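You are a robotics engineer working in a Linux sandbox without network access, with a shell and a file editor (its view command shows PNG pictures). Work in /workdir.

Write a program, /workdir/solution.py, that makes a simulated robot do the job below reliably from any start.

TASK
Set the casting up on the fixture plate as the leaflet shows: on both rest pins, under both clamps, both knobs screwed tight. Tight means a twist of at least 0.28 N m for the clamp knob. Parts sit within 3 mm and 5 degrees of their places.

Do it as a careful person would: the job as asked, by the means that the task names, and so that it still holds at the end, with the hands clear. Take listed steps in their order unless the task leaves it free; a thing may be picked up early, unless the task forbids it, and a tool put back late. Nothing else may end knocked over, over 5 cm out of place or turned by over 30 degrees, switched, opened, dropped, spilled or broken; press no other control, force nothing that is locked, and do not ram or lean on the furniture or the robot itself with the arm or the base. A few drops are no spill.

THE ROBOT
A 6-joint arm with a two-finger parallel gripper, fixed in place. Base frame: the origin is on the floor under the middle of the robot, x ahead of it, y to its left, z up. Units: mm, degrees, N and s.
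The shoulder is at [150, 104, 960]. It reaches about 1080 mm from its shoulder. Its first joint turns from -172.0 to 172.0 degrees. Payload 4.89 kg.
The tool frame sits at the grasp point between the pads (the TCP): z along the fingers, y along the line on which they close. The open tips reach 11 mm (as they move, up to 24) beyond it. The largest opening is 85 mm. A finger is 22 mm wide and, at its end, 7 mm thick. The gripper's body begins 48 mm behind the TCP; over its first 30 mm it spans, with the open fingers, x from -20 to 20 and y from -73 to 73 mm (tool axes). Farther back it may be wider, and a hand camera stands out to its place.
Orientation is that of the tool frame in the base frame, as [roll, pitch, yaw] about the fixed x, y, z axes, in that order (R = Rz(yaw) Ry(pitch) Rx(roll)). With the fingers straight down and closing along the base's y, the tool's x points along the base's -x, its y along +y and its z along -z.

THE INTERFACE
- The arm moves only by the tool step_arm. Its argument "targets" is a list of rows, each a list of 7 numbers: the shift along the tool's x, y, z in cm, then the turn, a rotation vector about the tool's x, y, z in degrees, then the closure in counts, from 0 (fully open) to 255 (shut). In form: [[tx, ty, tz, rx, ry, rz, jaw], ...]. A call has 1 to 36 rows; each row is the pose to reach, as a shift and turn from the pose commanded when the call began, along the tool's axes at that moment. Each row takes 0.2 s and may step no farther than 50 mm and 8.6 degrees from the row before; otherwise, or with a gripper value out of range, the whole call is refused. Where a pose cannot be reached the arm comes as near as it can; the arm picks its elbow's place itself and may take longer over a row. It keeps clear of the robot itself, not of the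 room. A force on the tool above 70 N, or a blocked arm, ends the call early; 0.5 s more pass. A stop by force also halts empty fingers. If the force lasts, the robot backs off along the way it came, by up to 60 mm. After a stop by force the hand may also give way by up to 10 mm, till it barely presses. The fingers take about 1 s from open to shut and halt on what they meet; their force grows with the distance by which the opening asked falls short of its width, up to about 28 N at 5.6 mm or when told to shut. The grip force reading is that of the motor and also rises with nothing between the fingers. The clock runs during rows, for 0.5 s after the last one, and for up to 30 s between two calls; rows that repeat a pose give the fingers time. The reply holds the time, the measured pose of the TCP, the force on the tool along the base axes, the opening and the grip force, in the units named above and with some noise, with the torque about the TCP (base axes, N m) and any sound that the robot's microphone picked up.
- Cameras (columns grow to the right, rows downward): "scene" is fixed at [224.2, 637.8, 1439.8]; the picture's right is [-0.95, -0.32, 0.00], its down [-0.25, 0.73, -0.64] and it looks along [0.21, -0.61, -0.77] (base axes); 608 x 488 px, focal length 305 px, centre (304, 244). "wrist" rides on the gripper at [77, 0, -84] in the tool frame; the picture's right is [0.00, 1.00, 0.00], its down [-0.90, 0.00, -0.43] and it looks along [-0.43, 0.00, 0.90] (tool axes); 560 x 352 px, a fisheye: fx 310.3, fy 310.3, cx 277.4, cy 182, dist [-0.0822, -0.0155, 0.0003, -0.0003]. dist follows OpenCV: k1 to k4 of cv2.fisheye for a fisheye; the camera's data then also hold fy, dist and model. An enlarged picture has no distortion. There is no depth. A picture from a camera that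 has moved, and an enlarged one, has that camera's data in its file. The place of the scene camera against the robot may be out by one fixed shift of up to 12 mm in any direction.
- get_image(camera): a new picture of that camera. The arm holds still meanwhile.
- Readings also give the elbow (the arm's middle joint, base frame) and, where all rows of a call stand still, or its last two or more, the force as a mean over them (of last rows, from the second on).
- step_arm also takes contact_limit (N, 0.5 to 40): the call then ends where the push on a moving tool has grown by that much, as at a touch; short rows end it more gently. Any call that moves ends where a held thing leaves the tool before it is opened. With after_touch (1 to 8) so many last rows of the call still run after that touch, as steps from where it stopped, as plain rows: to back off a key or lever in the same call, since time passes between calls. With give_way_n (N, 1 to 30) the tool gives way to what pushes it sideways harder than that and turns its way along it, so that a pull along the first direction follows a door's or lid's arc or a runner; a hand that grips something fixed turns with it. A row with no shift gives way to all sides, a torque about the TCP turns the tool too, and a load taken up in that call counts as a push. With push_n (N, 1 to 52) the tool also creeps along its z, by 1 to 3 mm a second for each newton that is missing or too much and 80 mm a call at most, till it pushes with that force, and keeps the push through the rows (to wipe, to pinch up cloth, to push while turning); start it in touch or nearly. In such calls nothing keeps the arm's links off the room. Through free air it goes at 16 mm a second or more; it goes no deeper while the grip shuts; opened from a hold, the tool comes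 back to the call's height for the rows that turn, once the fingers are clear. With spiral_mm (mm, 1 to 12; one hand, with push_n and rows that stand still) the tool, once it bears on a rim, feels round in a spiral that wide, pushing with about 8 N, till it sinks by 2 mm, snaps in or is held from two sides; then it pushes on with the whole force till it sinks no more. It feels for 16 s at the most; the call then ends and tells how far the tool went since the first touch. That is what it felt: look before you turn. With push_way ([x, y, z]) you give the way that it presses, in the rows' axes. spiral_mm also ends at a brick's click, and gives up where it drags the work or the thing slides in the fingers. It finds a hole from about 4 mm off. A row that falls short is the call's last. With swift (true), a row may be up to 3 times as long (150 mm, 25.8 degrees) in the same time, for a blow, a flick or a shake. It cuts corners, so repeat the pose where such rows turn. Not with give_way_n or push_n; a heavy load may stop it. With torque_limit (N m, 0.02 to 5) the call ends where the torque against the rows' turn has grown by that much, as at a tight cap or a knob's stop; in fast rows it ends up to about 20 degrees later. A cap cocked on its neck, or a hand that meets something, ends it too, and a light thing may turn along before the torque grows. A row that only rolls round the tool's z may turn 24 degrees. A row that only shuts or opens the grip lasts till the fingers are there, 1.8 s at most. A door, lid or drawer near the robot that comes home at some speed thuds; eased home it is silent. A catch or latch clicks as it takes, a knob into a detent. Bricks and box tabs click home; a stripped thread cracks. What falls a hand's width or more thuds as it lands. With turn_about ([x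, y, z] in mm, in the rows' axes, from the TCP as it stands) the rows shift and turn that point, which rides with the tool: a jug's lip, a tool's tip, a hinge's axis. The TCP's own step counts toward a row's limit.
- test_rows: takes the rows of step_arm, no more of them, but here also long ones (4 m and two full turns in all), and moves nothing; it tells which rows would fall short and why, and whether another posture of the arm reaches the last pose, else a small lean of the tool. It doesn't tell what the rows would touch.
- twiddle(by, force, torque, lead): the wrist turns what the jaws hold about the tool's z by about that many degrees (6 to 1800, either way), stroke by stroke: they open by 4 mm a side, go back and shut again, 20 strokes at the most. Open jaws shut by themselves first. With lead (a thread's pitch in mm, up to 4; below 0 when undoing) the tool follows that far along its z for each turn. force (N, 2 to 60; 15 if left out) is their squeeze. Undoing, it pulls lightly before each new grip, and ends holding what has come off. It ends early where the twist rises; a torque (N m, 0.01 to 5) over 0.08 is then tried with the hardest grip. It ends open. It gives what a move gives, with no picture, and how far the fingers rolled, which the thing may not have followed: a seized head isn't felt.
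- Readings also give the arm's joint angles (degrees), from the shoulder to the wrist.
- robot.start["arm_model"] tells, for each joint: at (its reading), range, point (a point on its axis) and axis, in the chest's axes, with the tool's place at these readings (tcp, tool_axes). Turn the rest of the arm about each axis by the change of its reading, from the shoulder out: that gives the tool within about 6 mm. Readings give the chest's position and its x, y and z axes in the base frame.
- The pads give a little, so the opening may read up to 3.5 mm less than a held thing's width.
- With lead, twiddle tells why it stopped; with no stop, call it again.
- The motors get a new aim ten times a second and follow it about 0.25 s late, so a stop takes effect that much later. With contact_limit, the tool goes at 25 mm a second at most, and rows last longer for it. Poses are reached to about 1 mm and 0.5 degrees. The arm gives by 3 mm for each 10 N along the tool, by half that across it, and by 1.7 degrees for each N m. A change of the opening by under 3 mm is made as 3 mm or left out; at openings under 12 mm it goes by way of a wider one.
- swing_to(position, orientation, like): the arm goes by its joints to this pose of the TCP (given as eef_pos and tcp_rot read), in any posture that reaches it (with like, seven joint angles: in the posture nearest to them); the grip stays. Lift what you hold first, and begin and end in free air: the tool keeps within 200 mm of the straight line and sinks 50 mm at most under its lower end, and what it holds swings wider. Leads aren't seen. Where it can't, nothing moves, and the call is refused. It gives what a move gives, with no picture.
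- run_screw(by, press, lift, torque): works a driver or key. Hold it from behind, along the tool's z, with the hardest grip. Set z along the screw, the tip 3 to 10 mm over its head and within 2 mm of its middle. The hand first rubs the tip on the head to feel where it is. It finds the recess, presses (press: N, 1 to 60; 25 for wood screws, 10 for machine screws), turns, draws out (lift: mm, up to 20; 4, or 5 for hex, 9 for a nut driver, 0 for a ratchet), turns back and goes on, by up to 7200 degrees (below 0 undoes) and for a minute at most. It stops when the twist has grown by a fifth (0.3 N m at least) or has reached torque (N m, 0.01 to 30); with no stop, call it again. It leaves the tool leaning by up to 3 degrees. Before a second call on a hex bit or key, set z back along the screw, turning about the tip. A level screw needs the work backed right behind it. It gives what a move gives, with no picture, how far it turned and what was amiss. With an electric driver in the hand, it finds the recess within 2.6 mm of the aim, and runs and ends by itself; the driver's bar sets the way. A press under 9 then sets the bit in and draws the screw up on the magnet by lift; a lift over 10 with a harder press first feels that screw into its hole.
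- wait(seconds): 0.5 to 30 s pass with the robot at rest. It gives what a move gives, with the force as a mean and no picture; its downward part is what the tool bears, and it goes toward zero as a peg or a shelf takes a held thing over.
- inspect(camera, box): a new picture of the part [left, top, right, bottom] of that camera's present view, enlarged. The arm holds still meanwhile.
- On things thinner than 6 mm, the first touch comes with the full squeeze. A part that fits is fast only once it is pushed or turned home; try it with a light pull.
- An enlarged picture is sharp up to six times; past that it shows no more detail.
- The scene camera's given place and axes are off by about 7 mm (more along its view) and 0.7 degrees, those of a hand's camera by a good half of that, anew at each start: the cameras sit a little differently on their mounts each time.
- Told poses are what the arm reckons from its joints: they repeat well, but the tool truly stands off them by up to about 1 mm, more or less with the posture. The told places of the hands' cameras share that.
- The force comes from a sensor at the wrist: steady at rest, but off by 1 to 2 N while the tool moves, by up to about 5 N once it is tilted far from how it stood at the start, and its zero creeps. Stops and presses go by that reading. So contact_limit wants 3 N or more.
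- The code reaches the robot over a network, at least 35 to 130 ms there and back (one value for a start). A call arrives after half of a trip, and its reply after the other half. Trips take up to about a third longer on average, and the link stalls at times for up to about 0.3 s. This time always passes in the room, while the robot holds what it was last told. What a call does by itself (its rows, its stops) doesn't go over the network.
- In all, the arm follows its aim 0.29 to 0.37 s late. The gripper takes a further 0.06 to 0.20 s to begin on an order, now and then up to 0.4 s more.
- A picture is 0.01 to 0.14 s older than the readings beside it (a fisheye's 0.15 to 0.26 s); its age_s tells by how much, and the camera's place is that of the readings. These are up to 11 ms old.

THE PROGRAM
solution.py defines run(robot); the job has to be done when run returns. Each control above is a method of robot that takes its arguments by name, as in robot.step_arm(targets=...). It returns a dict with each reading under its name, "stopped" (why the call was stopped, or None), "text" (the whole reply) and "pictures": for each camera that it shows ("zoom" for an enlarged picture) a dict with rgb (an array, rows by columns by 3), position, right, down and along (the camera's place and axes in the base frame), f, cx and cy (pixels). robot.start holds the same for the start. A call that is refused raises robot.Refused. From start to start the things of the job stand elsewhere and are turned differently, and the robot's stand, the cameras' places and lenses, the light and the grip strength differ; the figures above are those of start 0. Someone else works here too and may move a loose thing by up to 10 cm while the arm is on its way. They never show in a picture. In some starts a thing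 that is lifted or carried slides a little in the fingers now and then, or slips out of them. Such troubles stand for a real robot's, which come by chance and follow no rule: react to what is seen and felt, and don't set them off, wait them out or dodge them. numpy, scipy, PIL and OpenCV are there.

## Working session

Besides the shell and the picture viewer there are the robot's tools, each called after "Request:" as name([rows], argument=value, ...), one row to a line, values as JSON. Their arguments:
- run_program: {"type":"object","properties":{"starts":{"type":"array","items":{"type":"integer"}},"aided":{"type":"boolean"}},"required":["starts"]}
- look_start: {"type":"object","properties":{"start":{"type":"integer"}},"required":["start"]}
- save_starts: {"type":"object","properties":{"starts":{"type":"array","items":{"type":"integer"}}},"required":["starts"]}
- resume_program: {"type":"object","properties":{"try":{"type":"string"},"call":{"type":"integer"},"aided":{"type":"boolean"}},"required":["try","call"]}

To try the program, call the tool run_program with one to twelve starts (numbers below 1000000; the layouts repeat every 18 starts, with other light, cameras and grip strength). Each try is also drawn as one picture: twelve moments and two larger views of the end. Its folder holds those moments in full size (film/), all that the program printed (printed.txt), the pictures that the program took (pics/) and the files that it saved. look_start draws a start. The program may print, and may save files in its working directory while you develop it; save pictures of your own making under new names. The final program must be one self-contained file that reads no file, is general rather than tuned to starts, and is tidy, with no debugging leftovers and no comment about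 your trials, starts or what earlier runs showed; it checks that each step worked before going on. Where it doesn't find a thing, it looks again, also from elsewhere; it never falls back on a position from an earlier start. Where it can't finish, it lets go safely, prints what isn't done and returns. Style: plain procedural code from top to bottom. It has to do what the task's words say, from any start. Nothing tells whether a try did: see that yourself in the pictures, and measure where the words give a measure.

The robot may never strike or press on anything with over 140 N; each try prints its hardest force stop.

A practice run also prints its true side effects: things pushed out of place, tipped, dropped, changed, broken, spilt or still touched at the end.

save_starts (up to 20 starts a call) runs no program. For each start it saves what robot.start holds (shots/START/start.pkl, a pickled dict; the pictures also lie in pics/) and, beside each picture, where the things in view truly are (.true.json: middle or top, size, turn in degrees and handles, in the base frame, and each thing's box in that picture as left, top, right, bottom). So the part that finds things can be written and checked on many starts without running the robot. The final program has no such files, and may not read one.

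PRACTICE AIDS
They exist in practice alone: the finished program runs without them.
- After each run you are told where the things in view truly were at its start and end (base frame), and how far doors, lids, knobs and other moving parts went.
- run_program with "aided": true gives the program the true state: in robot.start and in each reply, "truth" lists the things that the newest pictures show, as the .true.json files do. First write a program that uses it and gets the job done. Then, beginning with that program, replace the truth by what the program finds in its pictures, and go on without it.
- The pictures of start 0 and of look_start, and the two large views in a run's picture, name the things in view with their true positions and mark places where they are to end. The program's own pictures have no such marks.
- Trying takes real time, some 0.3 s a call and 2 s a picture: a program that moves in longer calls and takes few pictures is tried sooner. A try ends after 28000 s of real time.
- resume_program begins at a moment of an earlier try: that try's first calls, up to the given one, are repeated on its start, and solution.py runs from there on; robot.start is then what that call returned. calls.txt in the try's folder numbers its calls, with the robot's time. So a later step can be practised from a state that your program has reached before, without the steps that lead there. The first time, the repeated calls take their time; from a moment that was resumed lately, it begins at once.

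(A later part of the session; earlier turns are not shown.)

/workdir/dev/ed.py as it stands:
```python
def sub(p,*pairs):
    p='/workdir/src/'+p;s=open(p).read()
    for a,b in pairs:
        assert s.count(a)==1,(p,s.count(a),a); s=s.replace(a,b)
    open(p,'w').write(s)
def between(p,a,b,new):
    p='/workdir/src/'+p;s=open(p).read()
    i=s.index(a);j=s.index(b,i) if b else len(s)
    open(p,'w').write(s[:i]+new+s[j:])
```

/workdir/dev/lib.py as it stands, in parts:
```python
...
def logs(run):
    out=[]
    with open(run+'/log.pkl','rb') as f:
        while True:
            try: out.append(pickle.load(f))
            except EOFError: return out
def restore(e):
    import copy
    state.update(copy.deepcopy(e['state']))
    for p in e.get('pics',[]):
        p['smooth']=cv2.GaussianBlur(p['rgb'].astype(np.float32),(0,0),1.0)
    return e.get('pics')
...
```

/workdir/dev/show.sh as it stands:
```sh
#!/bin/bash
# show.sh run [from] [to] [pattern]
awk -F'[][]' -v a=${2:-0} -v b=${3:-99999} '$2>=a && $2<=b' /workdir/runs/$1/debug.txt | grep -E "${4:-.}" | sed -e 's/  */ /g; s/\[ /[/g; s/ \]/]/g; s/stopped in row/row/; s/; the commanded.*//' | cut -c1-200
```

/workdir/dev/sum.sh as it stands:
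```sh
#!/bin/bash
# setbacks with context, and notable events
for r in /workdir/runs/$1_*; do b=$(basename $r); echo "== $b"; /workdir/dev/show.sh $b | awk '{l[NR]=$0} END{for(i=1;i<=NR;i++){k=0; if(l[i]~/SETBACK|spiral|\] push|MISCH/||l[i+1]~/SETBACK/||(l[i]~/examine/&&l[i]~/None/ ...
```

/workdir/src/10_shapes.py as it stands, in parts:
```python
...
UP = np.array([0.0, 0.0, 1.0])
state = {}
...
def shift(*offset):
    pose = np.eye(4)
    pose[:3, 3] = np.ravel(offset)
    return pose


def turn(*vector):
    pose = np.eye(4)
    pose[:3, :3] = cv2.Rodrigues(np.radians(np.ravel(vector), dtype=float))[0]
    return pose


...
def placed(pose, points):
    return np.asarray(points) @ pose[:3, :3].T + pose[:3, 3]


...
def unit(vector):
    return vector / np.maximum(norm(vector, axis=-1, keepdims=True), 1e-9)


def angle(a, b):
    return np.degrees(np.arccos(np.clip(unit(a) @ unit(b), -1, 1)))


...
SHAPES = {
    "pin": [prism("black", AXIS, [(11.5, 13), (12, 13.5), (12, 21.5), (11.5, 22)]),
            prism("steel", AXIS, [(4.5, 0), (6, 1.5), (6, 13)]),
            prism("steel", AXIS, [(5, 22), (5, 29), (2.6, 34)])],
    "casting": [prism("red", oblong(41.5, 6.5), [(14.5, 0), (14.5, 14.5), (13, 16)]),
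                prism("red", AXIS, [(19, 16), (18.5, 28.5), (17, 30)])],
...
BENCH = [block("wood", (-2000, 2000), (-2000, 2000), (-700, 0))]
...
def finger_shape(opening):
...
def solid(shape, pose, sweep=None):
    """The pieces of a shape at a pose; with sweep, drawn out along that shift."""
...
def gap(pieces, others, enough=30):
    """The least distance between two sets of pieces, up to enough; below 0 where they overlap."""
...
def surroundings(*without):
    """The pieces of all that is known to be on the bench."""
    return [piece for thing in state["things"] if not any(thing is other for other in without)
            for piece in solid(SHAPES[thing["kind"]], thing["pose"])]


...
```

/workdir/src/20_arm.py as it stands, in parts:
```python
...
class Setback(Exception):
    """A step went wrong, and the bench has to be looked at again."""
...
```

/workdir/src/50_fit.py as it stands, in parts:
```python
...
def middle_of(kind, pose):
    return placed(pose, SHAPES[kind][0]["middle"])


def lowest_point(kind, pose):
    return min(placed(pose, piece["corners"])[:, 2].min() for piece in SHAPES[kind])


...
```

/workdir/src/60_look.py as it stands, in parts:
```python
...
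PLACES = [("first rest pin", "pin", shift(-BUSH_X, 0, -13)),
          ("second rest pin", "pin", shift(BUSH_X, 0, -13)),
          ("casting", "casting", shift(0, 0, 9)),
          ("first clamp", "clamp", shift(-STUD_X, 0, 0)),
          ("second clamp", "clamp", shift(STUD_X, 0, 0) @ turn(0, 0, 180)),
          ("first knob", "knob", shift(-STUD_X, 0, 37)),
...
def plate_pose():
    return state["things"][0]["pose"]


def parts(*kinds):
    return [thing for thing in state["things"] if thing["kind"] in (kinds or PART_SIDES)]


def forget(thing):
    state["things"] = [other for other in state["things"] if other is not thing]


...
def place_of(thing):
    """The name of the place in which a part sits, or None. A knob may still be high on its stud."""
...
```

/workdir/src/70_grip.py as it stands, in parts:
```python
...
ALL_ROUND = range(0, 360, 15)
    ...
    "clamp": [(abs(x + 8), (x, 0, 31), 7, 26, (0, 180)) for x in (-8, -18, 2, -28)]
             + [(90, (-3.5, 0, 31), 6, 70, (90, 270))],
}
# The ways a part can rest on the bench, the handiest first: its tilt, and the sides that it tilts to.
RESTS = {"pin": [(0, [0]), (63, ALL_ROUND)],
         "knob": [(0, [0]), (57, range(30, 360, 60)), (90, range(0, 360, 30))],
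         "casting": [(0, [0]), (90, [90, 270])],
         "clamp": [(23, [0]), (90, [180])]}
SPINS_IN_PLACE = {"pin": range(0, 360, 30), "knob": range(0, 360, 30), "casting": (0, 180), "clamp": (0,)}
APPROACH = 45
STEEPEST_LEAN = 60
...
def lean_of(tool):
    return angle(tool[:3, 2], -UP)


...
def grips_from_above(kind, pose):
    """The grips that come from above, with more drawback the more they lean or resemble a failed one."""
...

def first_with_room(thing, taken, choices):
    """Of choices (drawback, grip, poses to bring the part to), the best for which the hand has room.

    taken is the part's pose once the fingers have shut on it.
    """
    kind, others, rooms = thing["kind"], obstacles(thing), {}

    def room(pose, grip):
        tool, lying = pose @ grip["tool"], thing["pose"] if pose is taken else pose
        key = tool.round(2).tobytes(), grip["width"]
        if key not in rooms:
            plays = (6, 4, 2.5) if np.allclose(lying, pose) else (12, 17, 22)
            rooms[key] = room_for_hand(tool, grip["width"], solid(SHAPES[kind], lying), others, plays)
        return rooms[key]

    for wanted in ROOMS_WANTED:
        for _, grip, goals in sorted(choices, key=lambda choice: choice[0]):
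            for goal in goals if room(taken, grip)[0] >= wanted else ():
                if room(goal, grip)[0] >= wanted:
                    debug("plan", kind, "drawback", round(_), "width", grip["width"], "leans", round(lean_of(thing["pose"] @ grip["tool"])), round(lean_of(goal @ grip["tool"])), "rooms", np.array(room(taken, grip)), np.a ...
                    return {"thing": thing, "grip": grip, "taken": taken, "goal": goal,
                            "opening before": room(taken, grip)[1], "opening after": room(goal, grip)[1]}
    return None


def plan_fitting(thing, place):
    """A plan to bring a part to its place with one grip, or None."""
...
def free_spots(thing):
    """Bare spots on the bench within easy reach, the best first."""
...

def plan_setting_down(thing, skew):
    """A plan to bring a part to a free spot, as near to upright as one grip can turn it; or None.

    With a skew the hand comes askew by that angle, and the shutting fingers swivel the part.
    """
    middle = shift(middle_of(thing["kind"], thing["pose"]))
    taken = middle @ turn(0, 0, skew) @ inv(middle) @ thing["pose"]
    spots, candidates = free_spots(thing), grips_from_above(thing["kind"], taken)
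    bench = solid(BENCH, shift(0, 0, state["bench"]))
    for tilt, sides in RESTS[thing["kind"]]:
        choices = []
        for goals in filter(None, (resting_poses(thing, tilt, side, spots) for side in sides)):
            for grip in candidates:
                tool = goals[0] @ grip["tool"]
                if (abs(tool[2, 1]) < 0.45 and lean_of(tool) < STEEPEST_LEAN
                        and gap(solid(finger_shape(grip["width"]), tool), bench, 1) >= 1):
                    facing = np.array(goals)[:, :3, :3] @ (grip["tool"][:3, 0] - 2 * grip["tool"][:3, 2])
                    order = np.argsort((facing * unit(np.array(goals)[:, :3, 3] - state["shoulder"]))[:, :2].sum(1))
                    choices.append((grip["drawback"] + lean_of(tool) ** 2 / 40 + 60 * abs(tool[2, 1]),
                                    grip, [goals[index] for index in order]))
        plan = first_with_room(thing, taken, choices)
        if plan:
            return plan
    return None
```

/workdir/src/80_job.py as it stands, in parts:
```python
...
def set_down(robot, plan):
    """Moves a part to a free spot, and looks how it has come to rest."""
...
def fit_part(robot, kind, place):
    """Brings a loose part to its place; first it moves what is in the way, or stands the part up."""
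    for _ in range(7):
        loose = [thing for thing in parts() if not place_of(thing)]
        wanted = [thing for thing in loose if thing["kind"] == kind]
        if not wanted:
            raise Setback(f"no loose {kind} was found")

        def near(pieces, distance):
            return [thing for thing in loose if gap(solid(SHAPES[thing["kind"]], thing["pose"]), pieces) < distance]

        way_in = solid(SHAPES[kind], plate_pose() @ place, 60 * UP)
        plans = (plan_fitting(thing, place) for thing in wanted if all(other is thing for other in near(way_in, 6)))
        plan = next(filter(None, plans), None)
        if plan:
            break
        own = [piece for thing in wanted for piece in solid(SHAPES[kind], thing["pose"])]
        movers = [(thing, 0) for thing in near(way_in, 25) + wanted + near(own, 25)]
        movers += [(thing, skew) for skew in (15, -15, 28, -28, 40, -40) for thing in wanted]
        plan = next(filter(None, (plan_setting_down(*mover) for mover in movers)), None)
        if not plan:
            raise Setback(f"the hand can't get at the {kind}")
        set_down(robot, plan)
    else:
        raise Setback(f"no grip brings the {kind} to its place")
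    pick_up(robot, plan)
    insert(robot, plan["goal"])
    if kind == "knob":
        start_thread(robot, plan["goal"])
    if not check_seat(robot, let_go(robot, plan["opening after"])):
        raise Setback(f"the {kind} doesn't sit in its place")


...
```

```bash
cd /workdir; dev/sum.sh 015 | uniq | awk '!/can.t get at/ || !s++' | head -90; dev/show.sh 015_start37 0 9999 "twiddle|seat knob" | cut -c1-150
```

```text
== 015_start37
[278] check [0.01 -0.05 -0.03 0.03 0.03 -1.02] 0.63 err [0.16 -0.53 -0.32] tilt 23.3/23
[293] in hand clamp [-1.2 0.02 2.53 0.03 -3.22 0.17] 0.71 0.96 err [-1.59 -0.57 2.] tilt 0.3/4 err [-0.54 -0.35 -0.08] tilt 3.5/4
== 015_start40
[207] in hand pin [-0.27 -0.06 2.69 -0. -3.17 -0.01] 0.81 0.92 err [-0.44 -0.66 1.] tilt 62.9/61 err [-0.38 0.77 -0.11] tilt 59.7/61
[253] MISCH odd {'row 8': "the force on the tool changed by as much as was asked
[298] MISCH odd {'row 12': "the force on the tool changed by as much as was asked
[518] MISCH odd {'row 8': "the force on the tool changed by as much as was asked
== 015_start41
== 015_start44
[370] MISCH odd {'row 8': "the force on the tool changed by as much as was asked
== 015_start45
[321] MISCH odd {'row 16': "the force on the tool changed by as much as was asked
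[365] MISCH odd {'row 8': "the force on the tool changed by as much as was asked
[408] in hand knob [-0.27 -0.26 2.42 -0.01 -0.84 0.01] 0.39 0.89 err [0.11 -0.39 1.88] tilt 0.6/1 err [0.33 -0.52 -0.55] tilt 0.8/1
== 015_start46
[136] examine pin [105. 32. 17.] None
[149] examine pin [105. 32. 17.] None
[272] MISCH odd {'row 12': "the force on the tool changed by as much as was asked
[390] in hand clamp [-0.05 0.01 1.33 -0. 2.67 0.01] 0.68 0.97 err [-2.5 -1.24 -0.16] tilt 23.3/24 err [-0.92 -0.88 -1.47] tilt 25.9/24
[402] MISCH odd {'row 8': "the force on the tool changed by as much as was asked
[482] in hand knob [0.14 0.47 4.77 0.02 0.55 -0.04] 0.25 0.97 err [0.22 0.3 5.24] tilt 0.4/0 err [-0.02 -0.12 0.48] tilt 0.2/0
[486] MISCH odd {'row 8': "the force on the tool changed by as much as was asked
== 015_start47
[159] MISCH odd {'row 8': "the force on the tool changed by as much as was asked
[245] in hand pin [-0.53 0.19 2.4 0.01 -0.16 -0.] 0.71 0.88 err [-0.29 0.46 1.47] tilt 0.1/0 err [0.12 0.78 -0.93] tilt 0.1/0
[291] in hand casting [0.18 -0.26 2.91 -0. 3.61 0.06] 0.53 0.94 err [-0.68 0.95 3.28] tilt 0.1/3 err [0.01 0.52 0.34] tilt 3.6/3
[383] MISCH odd {'row 8': "the force on the tool changed by as much as was asked
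[479] MISCH odd {'row 8': "the force on the tool changed by as much as was asked
[533] MISCH odd {'row 8': "the force on the tool changed by as much as was asked
== 015_start48
== 015_start49
[207] in hand pin [-0.13 -0.78 3.59 -0.05 -0.55 -0.] 0.2 0.83 err [-0.66 0.29 3.68] tilt 0.2/0 err [-0.4 -0.45 0.09] tilt 0.8/0
[234] check [1.05 -0.65 -0. -0. -0. 0.44] 0.06 err [84.6 -20.68 0.57] tilt 1.5/0
[234] SETBACK the casting is no longer where it was
[267] seat pin second rest pin 0.64 [0.55 -0.38 0.16] err [-0.07 -0.27 0.32] tilt 0.2/0 35
[355] in hand casting [1.83 -0.59 5.11 -0.01 18.93 -0.] 0.31 0.71 err [-3.15 0.18 6.74] tilt 0.4/19 err [-0.03 -0.12 0.85] tilt 18.5/19
[438] MISCH odd {'row 4': 'the held thing left the tool
[438] SETBACK row 4: the held thing left the tool
[503] examine pin [-128. 2. 17.] None
[511] examine pin [-128. 2. 17.] None
[524] examine pin [71. 95. -3.] ('knob', 'err [-0.39 -0.68 0.94] tilt 1.4/0', 0.91)
[524] SETBACK the hand can't get at the clamp
[592] examine pin [70. 95. -3.] ('knob', 'err [-0.87 -0.33 1.03] tilt 0.5/0', 0.87)
[662] examine pin [-128. 2. 17.] None
[668] examine pin [-128. 2. 17.] None
[684] examine pin [70. 95. -3.] ('knob', 'err [-0.61 -0.51 1.57] tilt 0.5/0', 0.93)
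[762] examine pin [-128. 1. 17.] None
[769] examine pin [-128. 1. 17.] None
[781] examine pin [70. 95. -3.] ('knob', 'err [-0.49 -0.63 1.08] tilt 1.2/0', 0.93)
[850] examine pin [70. 95. -3.] ('knob', 'err [-0.62 -0.32 0.85] tilt 0.2/0', 0.88)
[922] examine pin [-127. 1. 17.] None
[929] examine pin [-127. 1. 17.] None
[944] examine pin [70. 95. -3.] ('knob', 'err [-0.63 -0.32 1.3] tilt 0.6/0', 0.92)
[1016] examine pin [70. 95. -3.] ('knob', 'err [-0.51 -0.51 1.32] tilt 0.6/0', 0.84)
[1082] examine pin [70. 95. -3.] ('knob', 'err [-0.68 -0.33 0.9] tilt 0.2/0', 0.94)
[1155] examine pin [70. 95. -3.] ('knob', 'err [-0.74 -0.44 1.14] tilt 0.3/0', 0.91)
[1222] examine pin [71. 95. -3.] ('knob', 'err [-0.5 -0.52 1.19] tilt 0.2/0', 0.92)
[1288] examine pin [-127. 1. 17.] None
[1296] examine pin [-127. 1. 17.] None
[1311] examine pin [70. 95. -3.] ('knob', 'err [-0.81 -0.43 1.38] tilt 0.4/0', 0.95)
[1385] examine pin [70. 95. -3.] ('knob', 'err [-0.66 -0.66 1.6] tilt 0.0/0', 0.92)
== 015_start51
[221] check [0.38 -0.02 0. 0. -0. -0.59] 0.06 err [63.12 -73.33 0.07] tilt 1.3/0
[221] SETBACK the casting is no longer where it was
[425] in hand clamp [-1.72 0.12 1.41 -0.01 -2.04 0.15] 0.74 0.93 err [1.03 -0.41 0.23] tilt 0.1/3 err [-0.15 0.16 -0.95] tilt 2.0/3
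[466] MISCH odd {'row 8': "the force on the tool changed by as much as was asked
[515] MISCH odd {'row 8': "the force on the tool changed by as much as was asked
== 015_start52
[99] examine pin [126. 14. 9.] None
[110] examine pin [126. 14. 9.] None
[162] examine pin [106. 27. 17.] None
[170] examine pin [106. 27. 17.] None
[213] MISCH odd {'row 12': "the force on the tool changed by as much as was asked
[330] MISCH odd {'row 8': 'the held thing left the tool
[330] SETBACK row 8: the held thing left the tool
[397] examine pin [126. 14. 9.] None
[406] examine pin [126. 14. 9.] None
[416] examine pin [4. 35. 17.] None
[423] examine pin [4. 35. 17.] None
[454] examine pin [106. 26. 17.] None
[463] examine pin [106. 26. 17.] None
[476] examine pin [21. 33. 17.] None
[490] examine pin [21. 33. 17.] None
[570] check [-0.34 -0.13 -0.02 0. -0. 0.07] 0.68 err [-0.33 0.9 -0.84] tilt 5.4/5
[581] in hand clamp [0.96 0.15 3.63 -0. 2.77 -0.01] 0.68 0.93 err [0.46 0. 1.95] tilt 0.2/3 err [0.53 0.14 -1.87] tilt 2.7/3
[627] MISCH odd {'row 8': "the force on the tool changed by as much as was asked
[712] in hand knob [0.43 0.24 2.74 0.02 0.2 -0.06] 0.24 0.86 err [-0.18 0.62 1.73] tilt 0.1/0 err [-0.31 0.19 -1.02] tilt 0.1/0
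== 015_start53
[179] MISCH odd {'row 12': "the force on the tool changed by as much as was asked
[402] seat knob first knob 1.0 [0.13 6.84 0.39] err [-0.24 -0.22 0.1] tilt 0.4/0 [170, -62, -0.4, -0.4] 50
[449] seat knob second knob 0.95 [0.42 6.75 0.63] err [-0.11 0.22 0.01] tilt 0.6/0 [170, -160, -0.4, -0.4] 20
[515] twiddle 0.12 900.0 [-0.24 0.51 -1.17 0.04 0.35 -179.66] None
[582] twiddle 0.12 900.0 [-0.24 0.11 -2.15 -0.2 -0.61 0.73] None
[610] twiddle 0.12 126.0 [0.36 0.31 -0.22 -0.06 -0.09 76.07] the twist at the wrist rose to the torque asked for
[623] seat knob first knob 0.93 [0.16 -0.3 0.4] err [-0.18 -0.16 -0.04] tilt 0.4/0 [7, -160, -0.4, -1.4] 7
[699] twiddle 0.12 900.0 [-0.38 0.36 -3.08 0.15 -0.94 0.21] None
[768] twiddle 0.12 900.0 [-0.38 0.16 -3.06 -0.26 -0.36 0.64] None
[786] twiddle 0.12 103.0 [0.32 0.36 -0.33 0.19 0.12 -98.91] the twist at the wrist rose to the torque asked for
[799] seat knob second knob 0.98 [0.36 -0.19 0.67] err [-0. 0.22 0.07] tilt 0.7/0 [7, 42, -0.4, -1.4] 41
[822] twiddle 0.42 7.0 [0.06 0.21 0.27 -0.17 0.1 -13.16] the twist at the wrist rose to the torque asked for
[835] seat knob first knob 0.96 [0.25 0.02 0.37] err [-0.15 -0.09 0.28] tilt 0.4/0 [-7, 42, -0.4, -1.4] 53
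[862] twiddle 0.42 7.0 [0.22 0.56 0.07 0.06 -0.08 -13.68] the twist at the wrist rose to the torque asked for
[875] seat knob second knob 0.97 [0.39 -0.26 0.53] err [0.09 0.22 0.] tilt 0.5/0 [-7, 26, -0.4, -1.4] 26
[900] twiddle 0.72 6.0 [-0.44 0.01 -0.35 -0.28 0.01 -18.1] the twist at the wrist rose to the torque asked for
[912] seat knob first knob 0.94 [0.12 0.12 0.66] err [-0.29 -0.33 0.39] tilt 0.7/0 [-23, 26, -0.4, -1.4] 36
[935] twiddle 0.72 6.0 [-0.28 0.56 -0.33 -0.06 -0.4 -10.3] the twist at the wrist rose to the torque asked for
[948] seat knob second knob 0.93 [0.34 0.21 0.36] err [0.19 0.14 0.47] tilt 0.4/0 [-23, 14, -0.4, -1.4] 13
```

View /workdir/runs/015_start49/film.png

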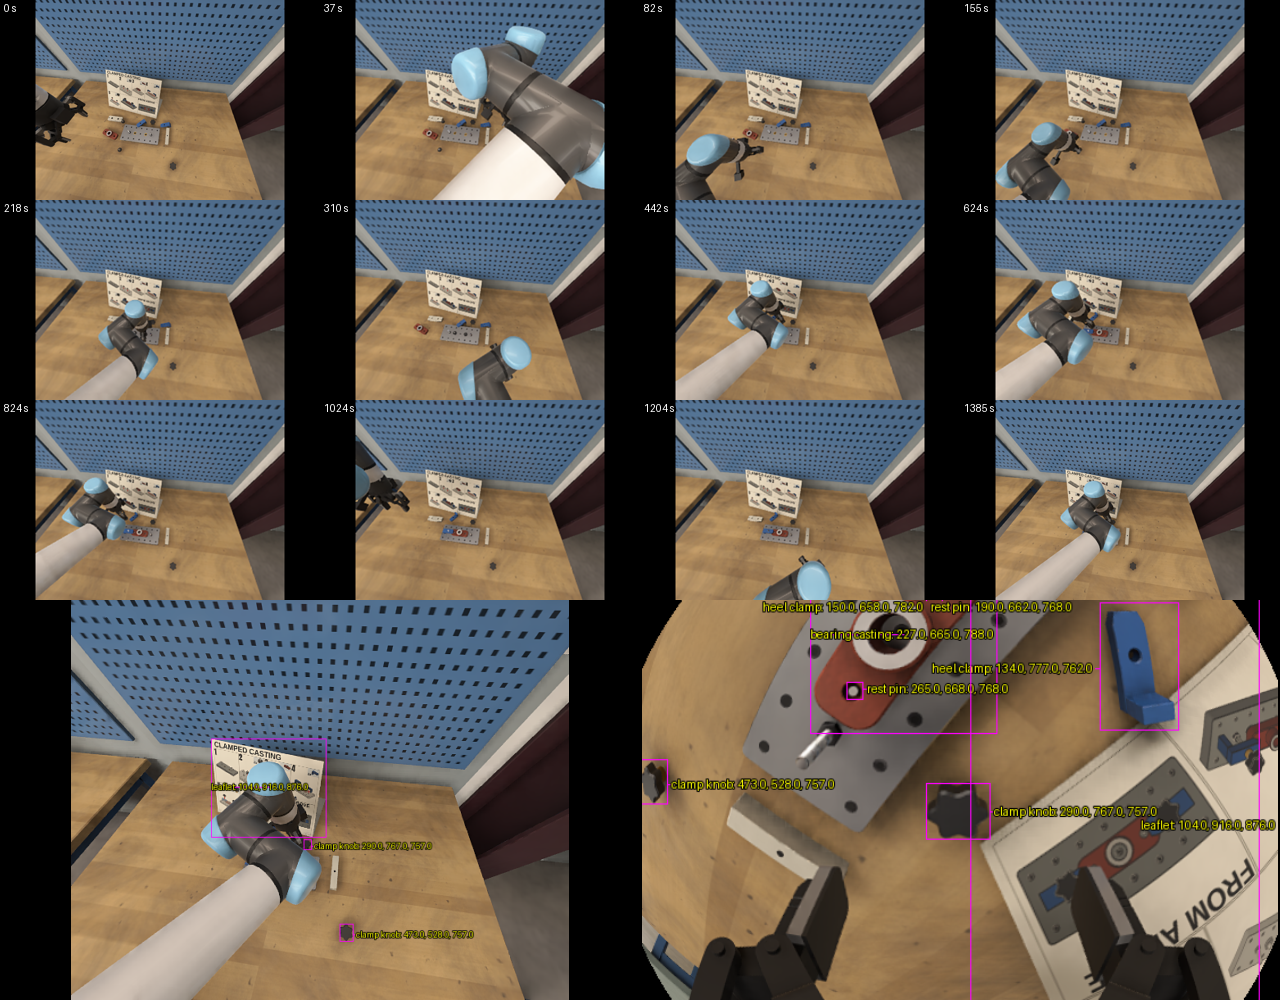

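```bash
cd /workdir && dev/show.sh 015_start49 415 530 | cut -c1-170; dev/show.sh 015_start52 300 340| cut -c1-170;  dev/show.sh 015_start52 340 600 "clamp|check"| cut -c1-170; nproc; grep -h "SETBACK.*left" -B3 runs/01[13]_*/debug.txt | cut -c1-100
```

```text
[422] seat clamp first clamp 0.96 [0.42 0.21 0.78] err [-1.31 -0.38 1.42] tilt 0.8/0 [-165, -22, -0.4, 45.6] 5
[422] plan clamp drawback 5 width 26 leans 5 0 rooms [5.67 38.] [6 38] to [75. -0. 0.] 0
[428] check [-0.38 -0.14 -0.03 -0.02 0.01 0.05] 0.94 err [-0.45 -0.6 1.42] tilt 4.9/5
[434] shut 26.1 [-0.18 -0. -0.22]
[436] in hand clamp [-0.52 -0.41 1.12 -0.01 -0.47 -0.29] 0.89 0.97 err [-0.5 0.4 1.12] tilt 4.8/5 err [0.09 0.5 0.06] tilt 5.3/5
[438] MISCH odd {'row 4': 'the held thing left the tool
[438] SETBACK row 4: the held thing left the tool
[450] leaflet 1.72 [-116.46 168.03 -9.02]
[450] rack 1.91 [-219.96 90.59 -0.29]
[450] bar 1.86 [185.38 9.6 89.67]
[460] seat casting casting 0.91 [0.23 -0.25 1.01] err [-0.2 -0.14 0.46] tilt 1.0/0 5
[472] seat clamp first clamp 0.92 [0.58 0.13 0.28] err [-0.97 -0.59 1.34] tilt 0.3/0 [-165, -22, 53.6, -0.4] 6
[480] examine clamp [-97. 104. -3.] ('clamp', 'err [-1.29 -0.98 1.18] tilt 179.0/180', 0.96)
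[492] examine pin [233. -160. -3.] ('knob', 'err [-0.45 0.26 0.98] tilt 0.4/0', 0.98)
[503] examine pin [-128. 2. 17.] None
[511] examine pin [-128. 2. 17.] None
[524] examine pin [71. 95. -3.] ('knob', 'err [-0.39 -0.68 0.94] tilt 1.4/0', 0.91)
[524] SETBACK the hand can't get at the clamp
[313] seat casting casting 0.98 [0.14 0.02 0.38] err [-1.03 -0.01 -0.5] tilt 0.4/0 18
[313] plan clamp drawback 23 width 26 leans 23 0 rooms [6 38] [6 38] to [-75. 0. 0.] 0
[323] check [0.29 0.2 -0.01 -0. -0.01 0.18] 0.85 err [-0.32 0.5 -0.61] tilt 23.3/23
[328] shut 26.0 [0.19 -0. -0.18]
[330] MISCH odd {'row 8': 'the held thing left the tool
[330] SETBACK row 8: the held thing left the tool
[368] examine clamp [-33. -180. -3.] ('clamp', 'err [-1.04 -0.12 -0.92] tilt 23.2/23', 0.84)
[383] examine clamp [122. -8. 10.] ('clamp', 'err [-0.33 0.9 -0.84] tilt 5.4/5', 0.79)
[507] plan clamp drawback 29 width 26 leans 12 11 rooms [6 38] [6 38] to [-75. 0. 0.] 0
[520] check [0.22 -0.04 0.03 0. -0.01 0.03] 1.0 err [-1.04 -0.12 -0.92] tilt 23.2/23
[528] in hand clamp [0.14 -0.14 0.03 -0.11 0.1 -0.01] 0.98 0.99 err [-0.63 0. -0.62] tilt 23.3/23 err [-0.65 0.21 -0.62] tilt 23.4/23
[534] in hand clamp [0.02 0.22 -0.1 -0.08 0.01 0.02] 0.94 0.95 err [-0.2 -0.06 -1.15] tilt 0.2/0 err [-0.1 0.11 -1.06] tilt 0.1/0
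[557] seat clamp first clamp 0.98 [0.15 0.14 0.83] err [-0.53 0.1 -0.88] tilt 0.8/0 [47, 143, -0.3, -19.3] 18
[557] plan clamp drawback 9 width 26 leans 5 0 rooms [5.57 38.] [6 38] to [75. 0. 0.] 0
[570] check [-0.34 -0.13 -0.02 0. -0. 0.07] 0.68 err [-0.33 0.9 -0.84] tilt 5.4/5
[578] in hand clamp [-0.12 -0.2 0.07 -0.03 0.33 -0.05] 0.88 0.92 err [-0.26 0.39 -0.43] tilt 5.2/5 err [-0.33 0.09 -0.5] tilt 4.9/5
[581] in hand clamp [0.96 0.15 3.63 -0. 2.77 -0.01] 0.68 0.93 err [0.46 0. 1.95] tilt 0.2/3 err [0.53 0.14 -1.87] tilt 2.7/3
[583] in hand clamp [0.16 -0.15 0.03 -0.01 -0.08 -0.03] 0.96 0.97 err [0.57 0.2 -2.08] tilt 0.2/1 err [0.33 0.2 -2.11] tilt 0.1/1
2
[966] plan clamp drawback 42 width 26 leans 2 11 rooms [ 6 38] [ 6 38] to [75.  0.  0.] 0
[975] check [-0.36 -0.24  0.01 -0.   -0.    0.22] 1.0 err [-0.74 -0.65 -1.2 ] tilt 8.9/9
[980] shut 26.0 [ 0.58  0.   -0.03]
[983] SETBACK stopped in row 8: the held thing left the tool; the commanded pose is now the measured
--
[1050] plan clamp drawback 45 width 26 leans 7 11 rooms [ 6 38] [ 6 38] to [75.  0.  0.] 0
[1058] check [-0.31 -0.23  0.   -0.01 -0.01  2.51] 0.94 err [-0.68 -1.13  0.46] tilt 4.2/9
[1063] shut 26.0 [-0.12 -0.   -0.33]
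[1065] SETBACK stopped in row 8: the held thing left the tool; the commanded pose is now the measure
--
[1133] plan clamp drawback 142 width 26 leans 3 11 rooms [ 6 38] [ 6 38] to [75.  0.  0.] 0
[1148] check [-0.3  -0.04 -0.04  0.01  0.    0.16] 0.99 err [-0.26 -0.42 -0.64] tilt 8.2/9
[1154] shut 26.0 [ 0.31  0.   -0.41]
[1156] SETBACK stopped in row 8: the held thing left the tool; the commanded pose is now the measure
--
[1320] plan clamp drawback 243 width 26 leans 2 11 rooms [ 5.86 38.  ] [ 6 38] to [75.  0.  0.] 0
[1330] check [-0.2  -0.    0.04 -0.01  0.    0.03] 1.0 err [-0.03  0.23 -0.7 ] tilt 9.3/10
[1335] shut 26.0 [0.41 0.   0.46]
[1338] SETBACK stopped in row 8: the held thing left the tool; the commanded pose is now the measure
--
[1407] plan clamp drawback 244 width 26 leans 2 11 rooms [ 5.67 38.  ] [ 6 38] to [75.  0.  0.] 0
[1415] check [ 0.56  0.32  0.02 -0.    0.    0.31] 1.0 err [-0.89 -0.08 -0.99] tilt 9.8/10
[1420] shut 26.0 [ 0.42 -0.    0.19]
[1423] SETBACK stopped in row 8: the held thing left the tool; the commanded pose is now the measure
--
[125] plan pin drawback 2 width 24 leans 0 0 rooms [ 6 36] [ 5.48 36.  ] to [-38.   0. -13.] 0
[137] check [-0.2   0.17  0.   -0.    0.01 -1.04] 0.97 err [0.14 0.29 0.52] tilt 0.4/0
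[142] shut 24.1 [-0.35 -0.    0.03]
[144] SETBACK stopped in row 7: the held thing left the tool; the commanded pose is now the measured
--
[181] plan pin drawback 5 width 24 leans 0 0 rooms [ 4.04 36.  ] [ 5.48 36.  ] to [ 38.  -0. -13.] 0
[186] check [ 0.25 -0.05  0.01 -0.   -0.    1.44] 0.98 err [ 0.07 -0.18  0.26] tilt 0.5/0
[192] shut 23.7 [-0.05  0.    0.39]
[194] SETBACK stopped in row 7: the held thing left the tool; the commanded pose is now the measured
```

```bash
cd /workdir/dev && cp -r ../src ../keep/src_015 && python - <<'E'
from ed import *
between('70_grip.py','RESTS = {','SPINS_IN_PLACE','''RESTS = {"pin": [(0, [0]), (63, ALL_ROUND), (127, ALL_ROUND)],
         "knob": [(0, [0]), (57, range(30, 360, 60)), (90, range(0, 360, 30)), (180, [0])],
         "casting": [(0, [0]), (90, [90, 270]), (180, [0])],
         "clamp": [(23, [0]), (90, [90, 180, 270]), (180, [0])]}
''')
between('70_grip.py','def plan_setting_down',None,'''def plan_setting_down(thing, rests, skew=0, useful=lambda goal: True):
    """A plan to bring a part to a free spot, in the first of the rests that one grip can give; or None.

    With a skew the hand comes askew by that angle, and the shutting fingers swivel the part.
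    """
    middle = shift(middle_of(thing["kind"], thing["pose"]))
    taken = middle @ turn(0, 0, skew) @ inv(middle) @ thing["pose"]
    spots, candidates = free_spots(thing), grips_from_above(thing["kind"], taken)
    bench = solid(BENCH, shift(0, 0, state["bench"]))
    for tilt, sides in rests:
        choices = []
        for goals in filter(None, (resting_poses(thing, tilt, side, spots) for side in sides)):
            for grip in candidates:
                tool = goals[0] @ grip["tool"]
                if (abs(tool[2, 1]) < 0.45 and lean_of(tool) < STEEPEST_LEAN
                        and gap(solid(finger_shape(grip["width"]), tool), bench, 1) >= 1):
                    facing = np.array(goals)[:, :3, :3] @ (grip["tool"][:3, 0] - 2 * grip["tool"][:3, 2])
                    order = np.argsort((facing * unit(np.array(goals)[:, :3, 3] - state["shoulder"]))[:, :2].sum(1))
                    choices.append((grip["drawback"] + lean_of(tool) ** 2 / 40 + 60 * abs(tool[2, 1]),
                                    grip, [goals[index] for index in order]))
        plan = first_with_room(thing, taken, choices, useful)
        if plan:
            return plan
    return None


def handier_rests(thing):
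    return [rest for rest in RESTS[thing["kind"]] if rest[0] < angle(thing["pose"][:3, 2], UP) - 25]


def plan_moving(thing, place, skew):
    """A plan to stand a part more upright, or else to lay it where the next grip gets further; or None."""
    verdicts = {}

    def useful(goal):
        if goal.tobytes() not in verdicts:
            pose, thing["pose"] = thing["pose"], goal
            verdicts[goal.tobytes()] = (not handier_rests(thing) or plan_fitting(thing, place)
                                        or plan_setting_down(thing, handier_rests(thing)))
            thing["pose"] = pose
        return verdicts[goal.tobytes()]

    handier = handier_rests(thing)
    return (plan_setting_down(thing, handier, skew)
            or plan_setting_down(thing, RESTS[thing["kind"]][len(handier):], skew, useful))


def next_plans(kind, place):
    """Attempts at a plan, the best first: to fit a part, to clear its way, or to lay it handier."""
    loose = [thing for thing in parts() if not place_of(thing)]
    wanted = [thing for thing in loose if thing["kind"] == kind]
    if not wanted:
        raise Setback(f"no loose {kind} was found")

    def near(pieces, distance):
        return [thing for thing in loose if gap(solid(SHAPES[thing["kind"]], thing["pose"]), pieces, 99) < distance]

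    way_in = solid(SHAPES[kind], plate_pose() @ place, 60 * UP)
    own = [piece for thing in wanted for piece in solid(SHAPES[kind], thing["pose"])]
    for thing in wanted:
        if all(other is thing for other in near(way_in, 6)):
            yield plan_fitting(thing, place)
    for thing in near(way_in, 25) + wanted + near(own, 25):
        yield plan_moving(thing, place, 0) if thing["kind"] == kind else plan_setting_down(thing, RESTS[thing["kind"]])
    for skew in (15, -15, 28, -28, 40, -40):
        for thing in wanted:
            yield plan_moving(thing, place, skew)


''')
sub('70_grip.py',("def first_with_room(thing, taken, choices):","def first_with_room(thing, taken, choices, useful=lambda goal: True):"),
("if room(goal, grip)[0] >= wanted:","if room(goal, grip)[0] >= wanted and useful(goal):"))
between('80_job.py','''    for _ in range(7):
        loose''','''    else:
        raise Setback(f"no grip''','''    for _ in range(7):
        plan = next(filter(None, next_plans(kind, place)), None)
        if not plan:
            raise Setback(f"the hand can't get at the {kind}")
        if place_of({"kind": kind, "pose": plan["goal"]}):
            break
        set_down(robot, plan)
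''')
E
cat > t_plan.py <<'E'
from lib import *
import lib,copy
lib.debug=lambda *a:None
ODD={'pin':[(63,0),(127,0)],'knob':[(57,30),(90,30),(180,0),(180,0)],'casting':[(90,90),(180,0),(160,0),(0,0)],'clamp':[(90,90),(90,270),(90,180),(180,0),(180,0),(23,0)]}
cache={}
def base(r):
    if r not in cache:
        e=next(e for e in logs(r) if e['tag']=='check'); cache[r]=e
    restore(cache[r])
    for p in state['overview']: p['smooth']=cv2.GaussianBlur(p['rgb'].astype(np.float32),(0,0),1.0)
def case(seed):
    rng=np.random.default_rng(seed)
    runs=sorted(glob.glob('/workdir/runs/01[35]_*')); r=runs[seed%len(runs)]; base(r); state['failed grips']=[]
    n=rng.integers(7); name,kind,place=PLACES[n]
    for _,k,p in PLACES[:n]:
        next(t for t in parts(k) if not place_of(t))['pose']=plate_pose()@p
    loose=[t for t in parts(kind) if not place_of(t)]
    thing=loose[rng.integers(len(loose))]
    for t in loose:
        if t is not thing: forget(t)
    tilt,side=ODD[kind][rng.integers(len(ODD[kind]))]
    m=middle_of(kind,thing['pose'])
    while True:
        spot=m+(plate_pose()[:3,3]-m)*rng.uniform(0,.6)+rng.normal(0,40,3)
        loc=placed(inv(plate_pose()),spot)
        spot[2]=state['bench']+(20 if abs(loc[0])<115 and abs(loc[1])<40 else 0)
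        pose=turn(0,0,rng.uniform(0,360))@turn(0,tilt,0)@turn(0,0,-side)
        pose=shift(spot-[*middle_of(kind,pose)[:2],lowest_point(kind,pose)])@pose
        if gap(solid(SHAPES[kind],pose),surroundings(thing))>=-.1: break
    thing['pose']=pose
    return r,thing,place,tilt,side,loc
if __name__=='__main__':
  for seed in eval(sys.argv[1]):
    r,thing,place,tilt,side,loc=case(seed);kind=thing['kind']
    t0=time.time();seq=[];ok=False;reach=norm((thing['pose'][:3,3]-state['shoulder'])[:2])
    for _ in range(7):
        plan=next(filter(None,next_plans(kind,place)),None)
        if not plan: break
        seq.append('%s%d(w%d l%d/%d)'%('' if plan['thing'] is thing else plan['thing']['kind'],angle(plan['goal'][:3,2],UP)+.5,plan['grip']['width'],lean_of(plan['taken']@plan['grip']['tool']),lean_of(plan['goal']@plan['grip']['tool'])))
        if place_of({'kind':kind,'pose':plan['goal']}): ok=True;break
        plan['thing']['pose']=plan['goal']
    print(seed,'ok ' if ok else 'FAIL',kind,tilt,side,loc[:2].round(),round(reach),' '.join(seq),'%.0fs'%(time.time()-t0),flush=True)
E
(timeout 560 python t_plan.py "range(0,60,2)" > /tmp/a.txt 2>&1 &  timeout 560 python t_plan.py "range(1,60,2)" > /tmp/b.txt 2>&1; wait); sort -k3,4 /tmp/a.txt /tmp/b.txt
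```

```text
21 ok  casting 0 0 [-283.   54.] 695 0(w37 l0/0) 1s
51 ok  casting 0 0 [-106.  137.] 758 0(w42 l0/0) 1s
9 ok  casting 0 0 [-364.   78.] 761 0(w42 l0/0) 1s
25 ok  clamp 23 0 [ 63. -92.] 562 0(w26 l0/22) 0s
41 ok  clamp 23 0 [158. 113.] 893 0(w26 l0/22) 0s
19 ok  clamp 90 180 [41. 90.] 705 0(w26 l56/33) 0s
31 ok  clamp 90 180 [ 43. -91.] 547 0(w26 l56/33) 0s
43 ok  clamp 90 180 [32. 81.] 785 0(w26 l56/33) 0s
0 ok  knob 180 0 [299. 121.] 865 90(w36 l33/56) 0(w36 l56/33) 0(w36 l0/0) 2s
13 ok  knob 180 0 [11. 99.] 813 90(w36 l33/56) 0(w36 l56/33) 0(w36 l0/0) 2s
15 ok  knob 180 0 [164.  90.] 711 90(w36 l33/56) 0(w36 l45/45) 0(w36 l0/0) 2s
22 ok  knob 180 0 [152. -26.] 715 180(w40 l0/0) 90(w36 l33/56) 0(w36 l56/33) 0(w36 l0/0) 5s
39 ok  knob 180 0 [  29. -129.] 520 90(w36 l33/56) 0(w36 l33/56) 0(w36 l0/0) 2s
4 ok  knob 180 0 [225.  27.] 782 90(w36 l33/56) 0(w36 l56/33) 0(w36 l0/0) 2s
45 ok  knob 180 0 [-13. 123.] 752 90(w36 l33/56) 0(w36 l56/33) 0(w36 l0/0) 2s
53 ok  knob 180 0 [  64. -105.] 664 90(w36 l33/56) 0(w36 l56/33) 0(w36 l0/0) 2s
55 ok  knob 180 0 [ 64. 132.] 799 90(w36 l33/56) 0(w36 l45/45) 0(w36 l0/0) 2s
59 ok  knob 180 0 [  26. -175.] 480 90(w36 l33/56) 0(w36 l33/56) 0(w36 l0/0) 2s
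7 ok  knob 180 0 [-123.   97.] 747 90(w36 l33/56) 0(w36 l56/33) 0(w36 l0/0) 2s
17 ok  knob 57 30 [ 52. 106.] 826 0(w36 l26/44) 0(w36 l0/0) 1s
2 ok  knob 57 30 [209. -98.] 674 0(w36 l31/33) 0(w36 l0/0) 1s
29 ok  knob 57 30 [-41.  88.] 702 0(w36 l26/44) 0(w36 l0/0) 1s
3 ok  knob 57 30 [148. -74.] 692 0(w36 l26/44) 0(w36 l0/0) 1s
8 ok  knob 57 30 [ -10. -162.] 489 0(w36 l56/0) 0s
10 ok  knob 90 30 [  85. -104.] 626 0(w40 l33/56) 0(w36 l0/0) 1s
18 ok  knob 90 30 [245.  79.] 820 0(w40 l45/45) 0(w36 l0/0) 1s
20 ok  knob 90 30 [242. 146.] 836 57(w40 l0/32) 0(w36 l26/45) 0(w36 l0/0) 1s
33 ok  knob 90 30 [49. 90.] 813 0(w36 l43/56) 0(w36 l0/0) 1s
11 ok  pin 127 0 [ -1. -96.] 537 63(w24 l29/38) 0(w24 l29/33) 0(w24 l0/0) 2s
14 ok  pin 127 0 [-124.  176.] 827 63(w24 l25/38) 0(w24 l29/33) 0(w24 l0/0) 2s
35 ok  pin 127 0 [-15.  -6.] 747 63(w24 l37/26) 0(w24 l29/33) 0(w24 l0/0) 2s
37 ok  pin 127 0 [-163.   61.] 726 63(w24 l29/38) 0(w24 l29/33) 0(w24 l0/0) 2s
47 ok  pin 127 0 [-141.  160.] 792 63(w24 l29/38) 0(w24 l29/33) 0(w24 l0/0) 2s
49 ok  pin 127 0 [-170.  -76.] 558 63(w24 l37/26) 0(w24 l29/33) 0(w24 l0/0) 2s
57 ok  pin 127 0 [-75. 119.] 794 63(w24 l25/38) 0(w24 l29/33) 0(w24 l0/0) 2s
23 ok  pin 63 0 [-341.   84.] 796 0(w24 l17/45) 0(w24 l0/0) 1s
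27 ok  pin 63 0 [-288.  156.] 786 0(w24 l29/33) 0(w24 l0/0) 1s
1 FAIL clamp 180 0 [216. 195.] 999  3s
16 FAIL clamp 180 0 [ 25. 118.] 806 knob0(w36 l11/11) 6s
5 FAIL clamp 180 0 [ 44. -94.] 556  5s
6 FAIL clamp 180 0 [-81. 103.] 712  5s
12 FAIL clamp 90 270 [223. 133.] 802  54s
```

```bash
cd /workdir/dev && python - <<'E'
from ed import *
sub('70_grip.py',('''             + [(90, (-3.5, 0, 31), 6, 70, (90, 270))],''','''             + [(50, (-31, 0, 24), 5, 26, (0, 180)), (60, (-11, 0, 31), 1, 26, (0, 180)),
                (70, (-33, 0, 14), 5, 26, (0, 180)),
                (90, (-3.5, 0, 31), 6, 70, (90, 270)), (110, (-3.5, 0, 31), 1, 70, (90, 270))],'''),
('(90, [90, 270]), (180','(90, [0, 90, 180, 270]), (180'))
E
sed -i 's/^    t0=time.time();seq/    if len(sys.argv)>2 and kind not in sys.argv[2]: continue\n    t0=time.time();seq/' t_plan.py
(timeout 560 python t_plan.py "range(0,160)" clamp > /tmp/a.txt 2>&1 &  timeout 560 python t_plan.py "range(0,160)" casting > /tmp/b.txt 2>&1; wait); sort -k3,4 /tmp/a.txt /tmp/b.txt
```

```text
101 ok  casting 0 0 [-239.    8.] 654 0(w42 l0/0) 1s
118 ok  casting 0 0 [-399.   85.] 679 0(w42 l0/0) 1s
119 ok  casting 0 0 [-228.  -30.] 538 0(w42 l0/0) 1s
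120 ok  casting 0 0 [-262. -106.] 494 0(w42 l0/0) 1s
144 ok  casting 0 0 [-399.   87.] 756 0(w42 l0/0) 1s
158 ok  casting 0 0 [-221.  -34.] 537 0(w42 l0/0) 1s
21 ok  casting 0 0 [-283.   54.] 695 0(w37 l0/0) 1s
51 ok  casting 0 0 [-106.  137.] 758 0(w42 l0/0) 1s
9 ok  casting 0 0 [-364.   78.] 761 0(w42 l0/0) 1s
98 ok  casting 0 0 [-307.   74.] 651 0(w37 l0/0) 1s
141 ok  casting 160 0 [-218.  -43.] 610 90(w42 l36/33) 0(w42 l56/33) 2s
154 ok  casting 160 0 [ -55. -134.] 524 clamp23(w26 l4/22) 90(w42 l36/33) 0(w42 l56/33) 2s
24 ok  casting 180 0 [-318.   19.] 670 90(w42 l45/45) 0(w37 l44/45) 0(w42 l0/0) 3s
61 ok  casting 180 0 [-205.  -55.] 597 90(w42 l44/45) 0(w42 l56/33) 2s
113 ok  casting 90 90 [-314. -111.] 526 0(w37 l56/33) 0s
126 ok  casting 90 90 [-421.   20.] 646 0(w37 l56/33) 0s
149 ok  casting 90 90 [-351.  115.] 781 90(w37 l0/0) 0(w37 l56/33) 3s
36 ok  casting 90 90 [-173.  -26.] 623 0(w37 l56/33) 0s
54 ok  casting 90 90 [  -9. -102.] 581 clamp23(w26 l4/22) 0(w37 l33/56) 0(w42 l0/0) 2s
1 ok  clamp 180 0 [216. 195.] 999 180(w26 l33/33) 90(w26 l45/45) 90(w26 l0/0) 0(w26 l56/33) 3s
16 ok  clamp 180 0 [ 25. 118.] 806 180(w26 l0/0) 90(w26 l45/45) 0(w26 l56/33) 2s
5 ok  clamp 180 0 [ 44. -94.] 556 90(w26 l45/45) 0(w26 l56/33) 1s
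58 ok  clamp 180 0 [ -39. -200.] 413 90(w26 l45/45) 90(w26 l0/0) 0(w26 l56/33) 2s
6 ok  clamp 180 0 [-81. 103.] 712 90(w26 l33/56) 0(w26 l56/33) 1s
62 ok  clamp 180 0 [328. 123.] 941 180(w26 l0/0) 90(w26 l45/45) 90(w26 l0/0) 0(w26 l56/33) 3s
68 ok  clamp 180 0 [176. 116.] 818 180(w26 l0/0) 90(w26 l33/56) 0(w26 l56/33) 3s
84 ok  clamp 180 0 [128.  79.] 782 180(w26 l0/0) 90(w26 l33/56) 0(w26 l56/33) 2s
87 ok  clamp 180 0 [150. -47.] 735 180(w26 l11/11) 90(w26 l45/45) 90(w26 l0/0) 0(w26 l56/33) 3s
25 ok  clamp 23 0 [ 63. -92.] 562 0(w26 l0/22) 0s
28 ok  clamp 23 0 [ 142. -106.] 601 0(w26 l22/0) 0s
41 ok  clamp 23 0 [158. 113.] 893 0(w26 l0/22) 0s
63 ok  clamp 23 0 [ 57. 103.] 819 0(w26 l22/0) 0s
64 ok  clamp 23 0 [ 26. 155.] 814 0(w26 l11/11) 0s
88 ok  clamp 23 0 [278.  35.] 808 0(w26 l22/0) 0s
92 ok  clamp 23 0 [322.  88.] 813 0(w26 l22/0) 0s
19 ok  clamp 90 180 [41. 90.] 705 0(w26 l56/33) 0s
31 ok  clamp 90 180 [ 43. -91.] 547 0(w26 l56/33) 0s
43 ok  clamp 90 180 [32. 81.] 785 0(w26 l56/33) 0s
70 ok  clamp 90 180 [233.  75.] 819 90(w26 l0/0) 0(w26 l56/33) 2s
76 ok  clamp 90 180 [18. 84.] 789 0(w26 l56/33) 0s
90 ok  clamp 90 180 [101.  34.] 713 90(w26 l0/0) 0(w26 l56/33) 2s
56 FAIL casting 160 0 [-57. -76.] 594 clamp23(w26 l6/11) 22s
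12 FAIL clamp 90 270 [223. 133.] 802  100s
40 FAIL clamp 90 90 [39. 81.] 743  15s
44 FAIL clamp 90 90 [ 18. 128.] 784  96s
46 FAIL clamp 90 270 [-64.  99.] 744  84s
75 FAIL clamp 90 270 [  55. -117.] 640  94s
85 FAIL clamp 90 90 [  49. -195.] 484  96s
```

```bash
cd /workdir/dev && python - <<'E'
from ed import *
sub('70_grip.py',('[(23, [0]), (90','[(23, [0]), (5, [0]), (90'),
('''    handier = handier_rests(thing)
    return (plan_setting_down(thing, handier, skew)
            or plan_setting_down(thing, RESTS[thing["kind"]][len(handier):], skew, useful))''','''    handier = handier_rests(thing)
    others = [rest for rest in RESTS[thing["kind"]] if rest not in handier]
    return plan_setting_down(thing, handier, skew) or plan_setting_down(thing, others, skew, useful)'''))
E
(timeout 560 python t_plan.py "[12,40,44,46,75,85]+list(range(93,200))" clamp > /tmp/a.txt 2>&1 &  timeout 560 python t_plan.py "range(60,300)" pin,knob > /tmp/b.txt 2>&1; wait); sort -k3,4 /tmp/a.txt; wc -l /tmp/b.txt; grep -E "FAIL|[0-9][0-9]s" /tmp/b.txt
```

```text
102 ok  clamp 180 0 [-111.   89.] 727 180(w26 l11/11) 90(w26 l33/56) 0(w26 l56/33) 2s
111 ok  clamp 180 0 [153.   5.] 698 180(w70 l0/0) 90(w26 l45/45) 0(w26 l56/33) 3s
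115 ok  clamp 180 0 [  11. -121.] 641 90(w26 l33/56) 5(w26 l45/50) 0(w26 l4/0) 1s
127 ok  clamp 180 0 [ 150. -196.] 618 90(w26 l45/45) 5(w26 l45/50) 0(w26 l4/0) 1s
128 ok  clamp 180 0 [ 208. -105.] 647 90(w26 l45/45) 5(w26 l44/50) 0(w26 l4/0) 1s
138 ok  clamp 180 0 [99. 23.] 676 180(w70 l11/11) 90(w26 l45/45) 5(w26 l45/50) 0(w26 l4/0) 3s
139 ok  clamp 180 0 [216.  69.] 790 180(w26 l22/22) 90(w26 l33/56) 0(w26 l56/33) 2s
140 ok  clamp 180 0 [-69. 124.] 731 180(w26 l0/0) 90(w26 l45/45) 5(w26 l45/50) 0(w26 l4/0) 3s
150 ok  clamp 180 0 [262. -10.] 788 180(w26 l0/0) 90(w26 l45/45) 5(w26 l45/50) 0(w26 l4/0) 2s
181 ok  clamp 180 0 [208. 168.] 974 180(w26 l11/11) 90(w26 l45/45) 5(w26 l45/50) 0(w26 l4/0) 2s
193 ok  clamp 180 0 [276. 147.] 997 180(w26 l22/22) 90(w26 l45/45) 5(w26 l45/50) 0(w26 l4/0) 2s
104 ok  clamp 23 0 [ 6. 92.] 762 0(w26 l11/11) 0s
110 ok  clamp 23 0 [307. 123.] 923 0(w26 l23/0) 0s
135 ok  clamp 23 0 [ -76. -112.] 718 0(w26 l11/11) 0s
153 ok  clamp 23 0 [225. 142.] 957 23(w26 l21/21) 0(w26 l22/0) 2s
162 ok  clamp 23 0 [-70. 114.] 767 0(w26 l22/0) 0s
103 ok  clamp 90 90 [238.  17.] 790 90(w70 l33/33) 5(w70 l45/45) 0(w26 l4/0) 1s
106 ok  clamp 90 180 [ -8. 171.] 796 90(w26 l0/0) 5(w26 l45/49) 0(w26 l4/0) 2s
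109 ok  clamp 90 270 [156. 135.] 789 knob0(w36 l0/0) 5(w70 l45/45) 0(w26 l4/0) 2s
12 ok  clamp 90 270 [223. 133.] 802 90(w70 l0/0) 5(w70 l45/45) 0(w26 l4/0) 1s
125 ok  clamp 90 90 [  74. -198.] 492 5(w70 l45/45) 0(w26 l4/0) 1s
129 ok  clamp 90 270 [178. 105.] 751 5(w70 l33/56) 0(w26 l4/0) 1s
131 ok  clamp 90 270 [  83. -133.] 572 5(w70 l33/56) 0(w26 l4/0) 1s
133 ok  clamp 90 90 [184. 193.] 994 5(w70 l45/45) 0(w26 l4/0) 0s
145 ok  clamp 90 90 [  24. -110.] 513 90(w70 l0/0) 5(w70 l45/45) 0(w26 l4/0) 1s
152 ok  clamp 90 270 [308.  96.] 785 90(w70 l0/0) 5(w70 l45/45) 0(w26 l4/0) 1s
163 ok  clamp 90 90 [ 17. 132.] 845 90(w70 l0/0) 5(w70 l33/56) 0(w26 l4/0) 1s
164 ok  clamp 90 90 [332. -78.] 740 5(w70 l33/56) 0(w26 l4/0) 1s
165 ok  clamp 90 180 [  80. -168.] 474 0(w26 l56/33) 0s
177 ok  clamp 90 180 [226.  37.] 846 5(w26 l44/50) 0(w26 l4/0) 1s
178 ok  clamp 90 90 [107.   3.] 658 5(w70 l45/45) 0(w26 l4/0) 1s
187 ok  clamp 90 270 [164. -66.] 698 90(w70 l22/22) 5(w70 l45/45) 0(w26 l4/0) 1s
40 ok  clamp 90 90 [39. 81.] 743 90(w70 l11/11) 5(w70 l33/56) 0(w26 l4/0) 2s
44 ok  clamp 90 90 [ 18. 128.] 784 5(w70 l45/45) 0(w26 l4/0) 1s
46 ok  clamp 90 270 [-64.  99.] 744 90(w70 l0/0) 5(w70 l33/56) 0(w26 l4/0) 1s
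75 ok  clamp 90 270 [  55. -117.] 640 5(w70 l33/56) 0(w26 l4/0) 1s
85 ok  clamp 90 90 [  49. -195.] 484 5(w70 l45/45) 0(w26 l4/0) 1s
95 ok  clamp 90 90 [  89. -124.] 554 5(w70 l45/45) 0(w26 l4/0) 1s
137 FAIL clamp 90 270 [233. -31.] 801  4s
130 /tmp/b.txt
94 ok  pin 127 0 [54. 74.] 772 clamp23(w26 l4/22) 127(w24 l21/19) 63(w24 l25/38) 0(w24 l29/33) 0(w24 l0/0) 12s
157 ok  pin 127 0 [-72. -74.] 590 127(w24 l13/7) 63(w24 l37/27) 0(w24 l29/33) 0(w24 l0/0) 13s
294 ok  pin 63 0 [-148.  197.] 847 clamp23(w26 l4/22) 63(w24 l21/15) 0(w24 l29/33) 0(w24 l0/0) 15s
```

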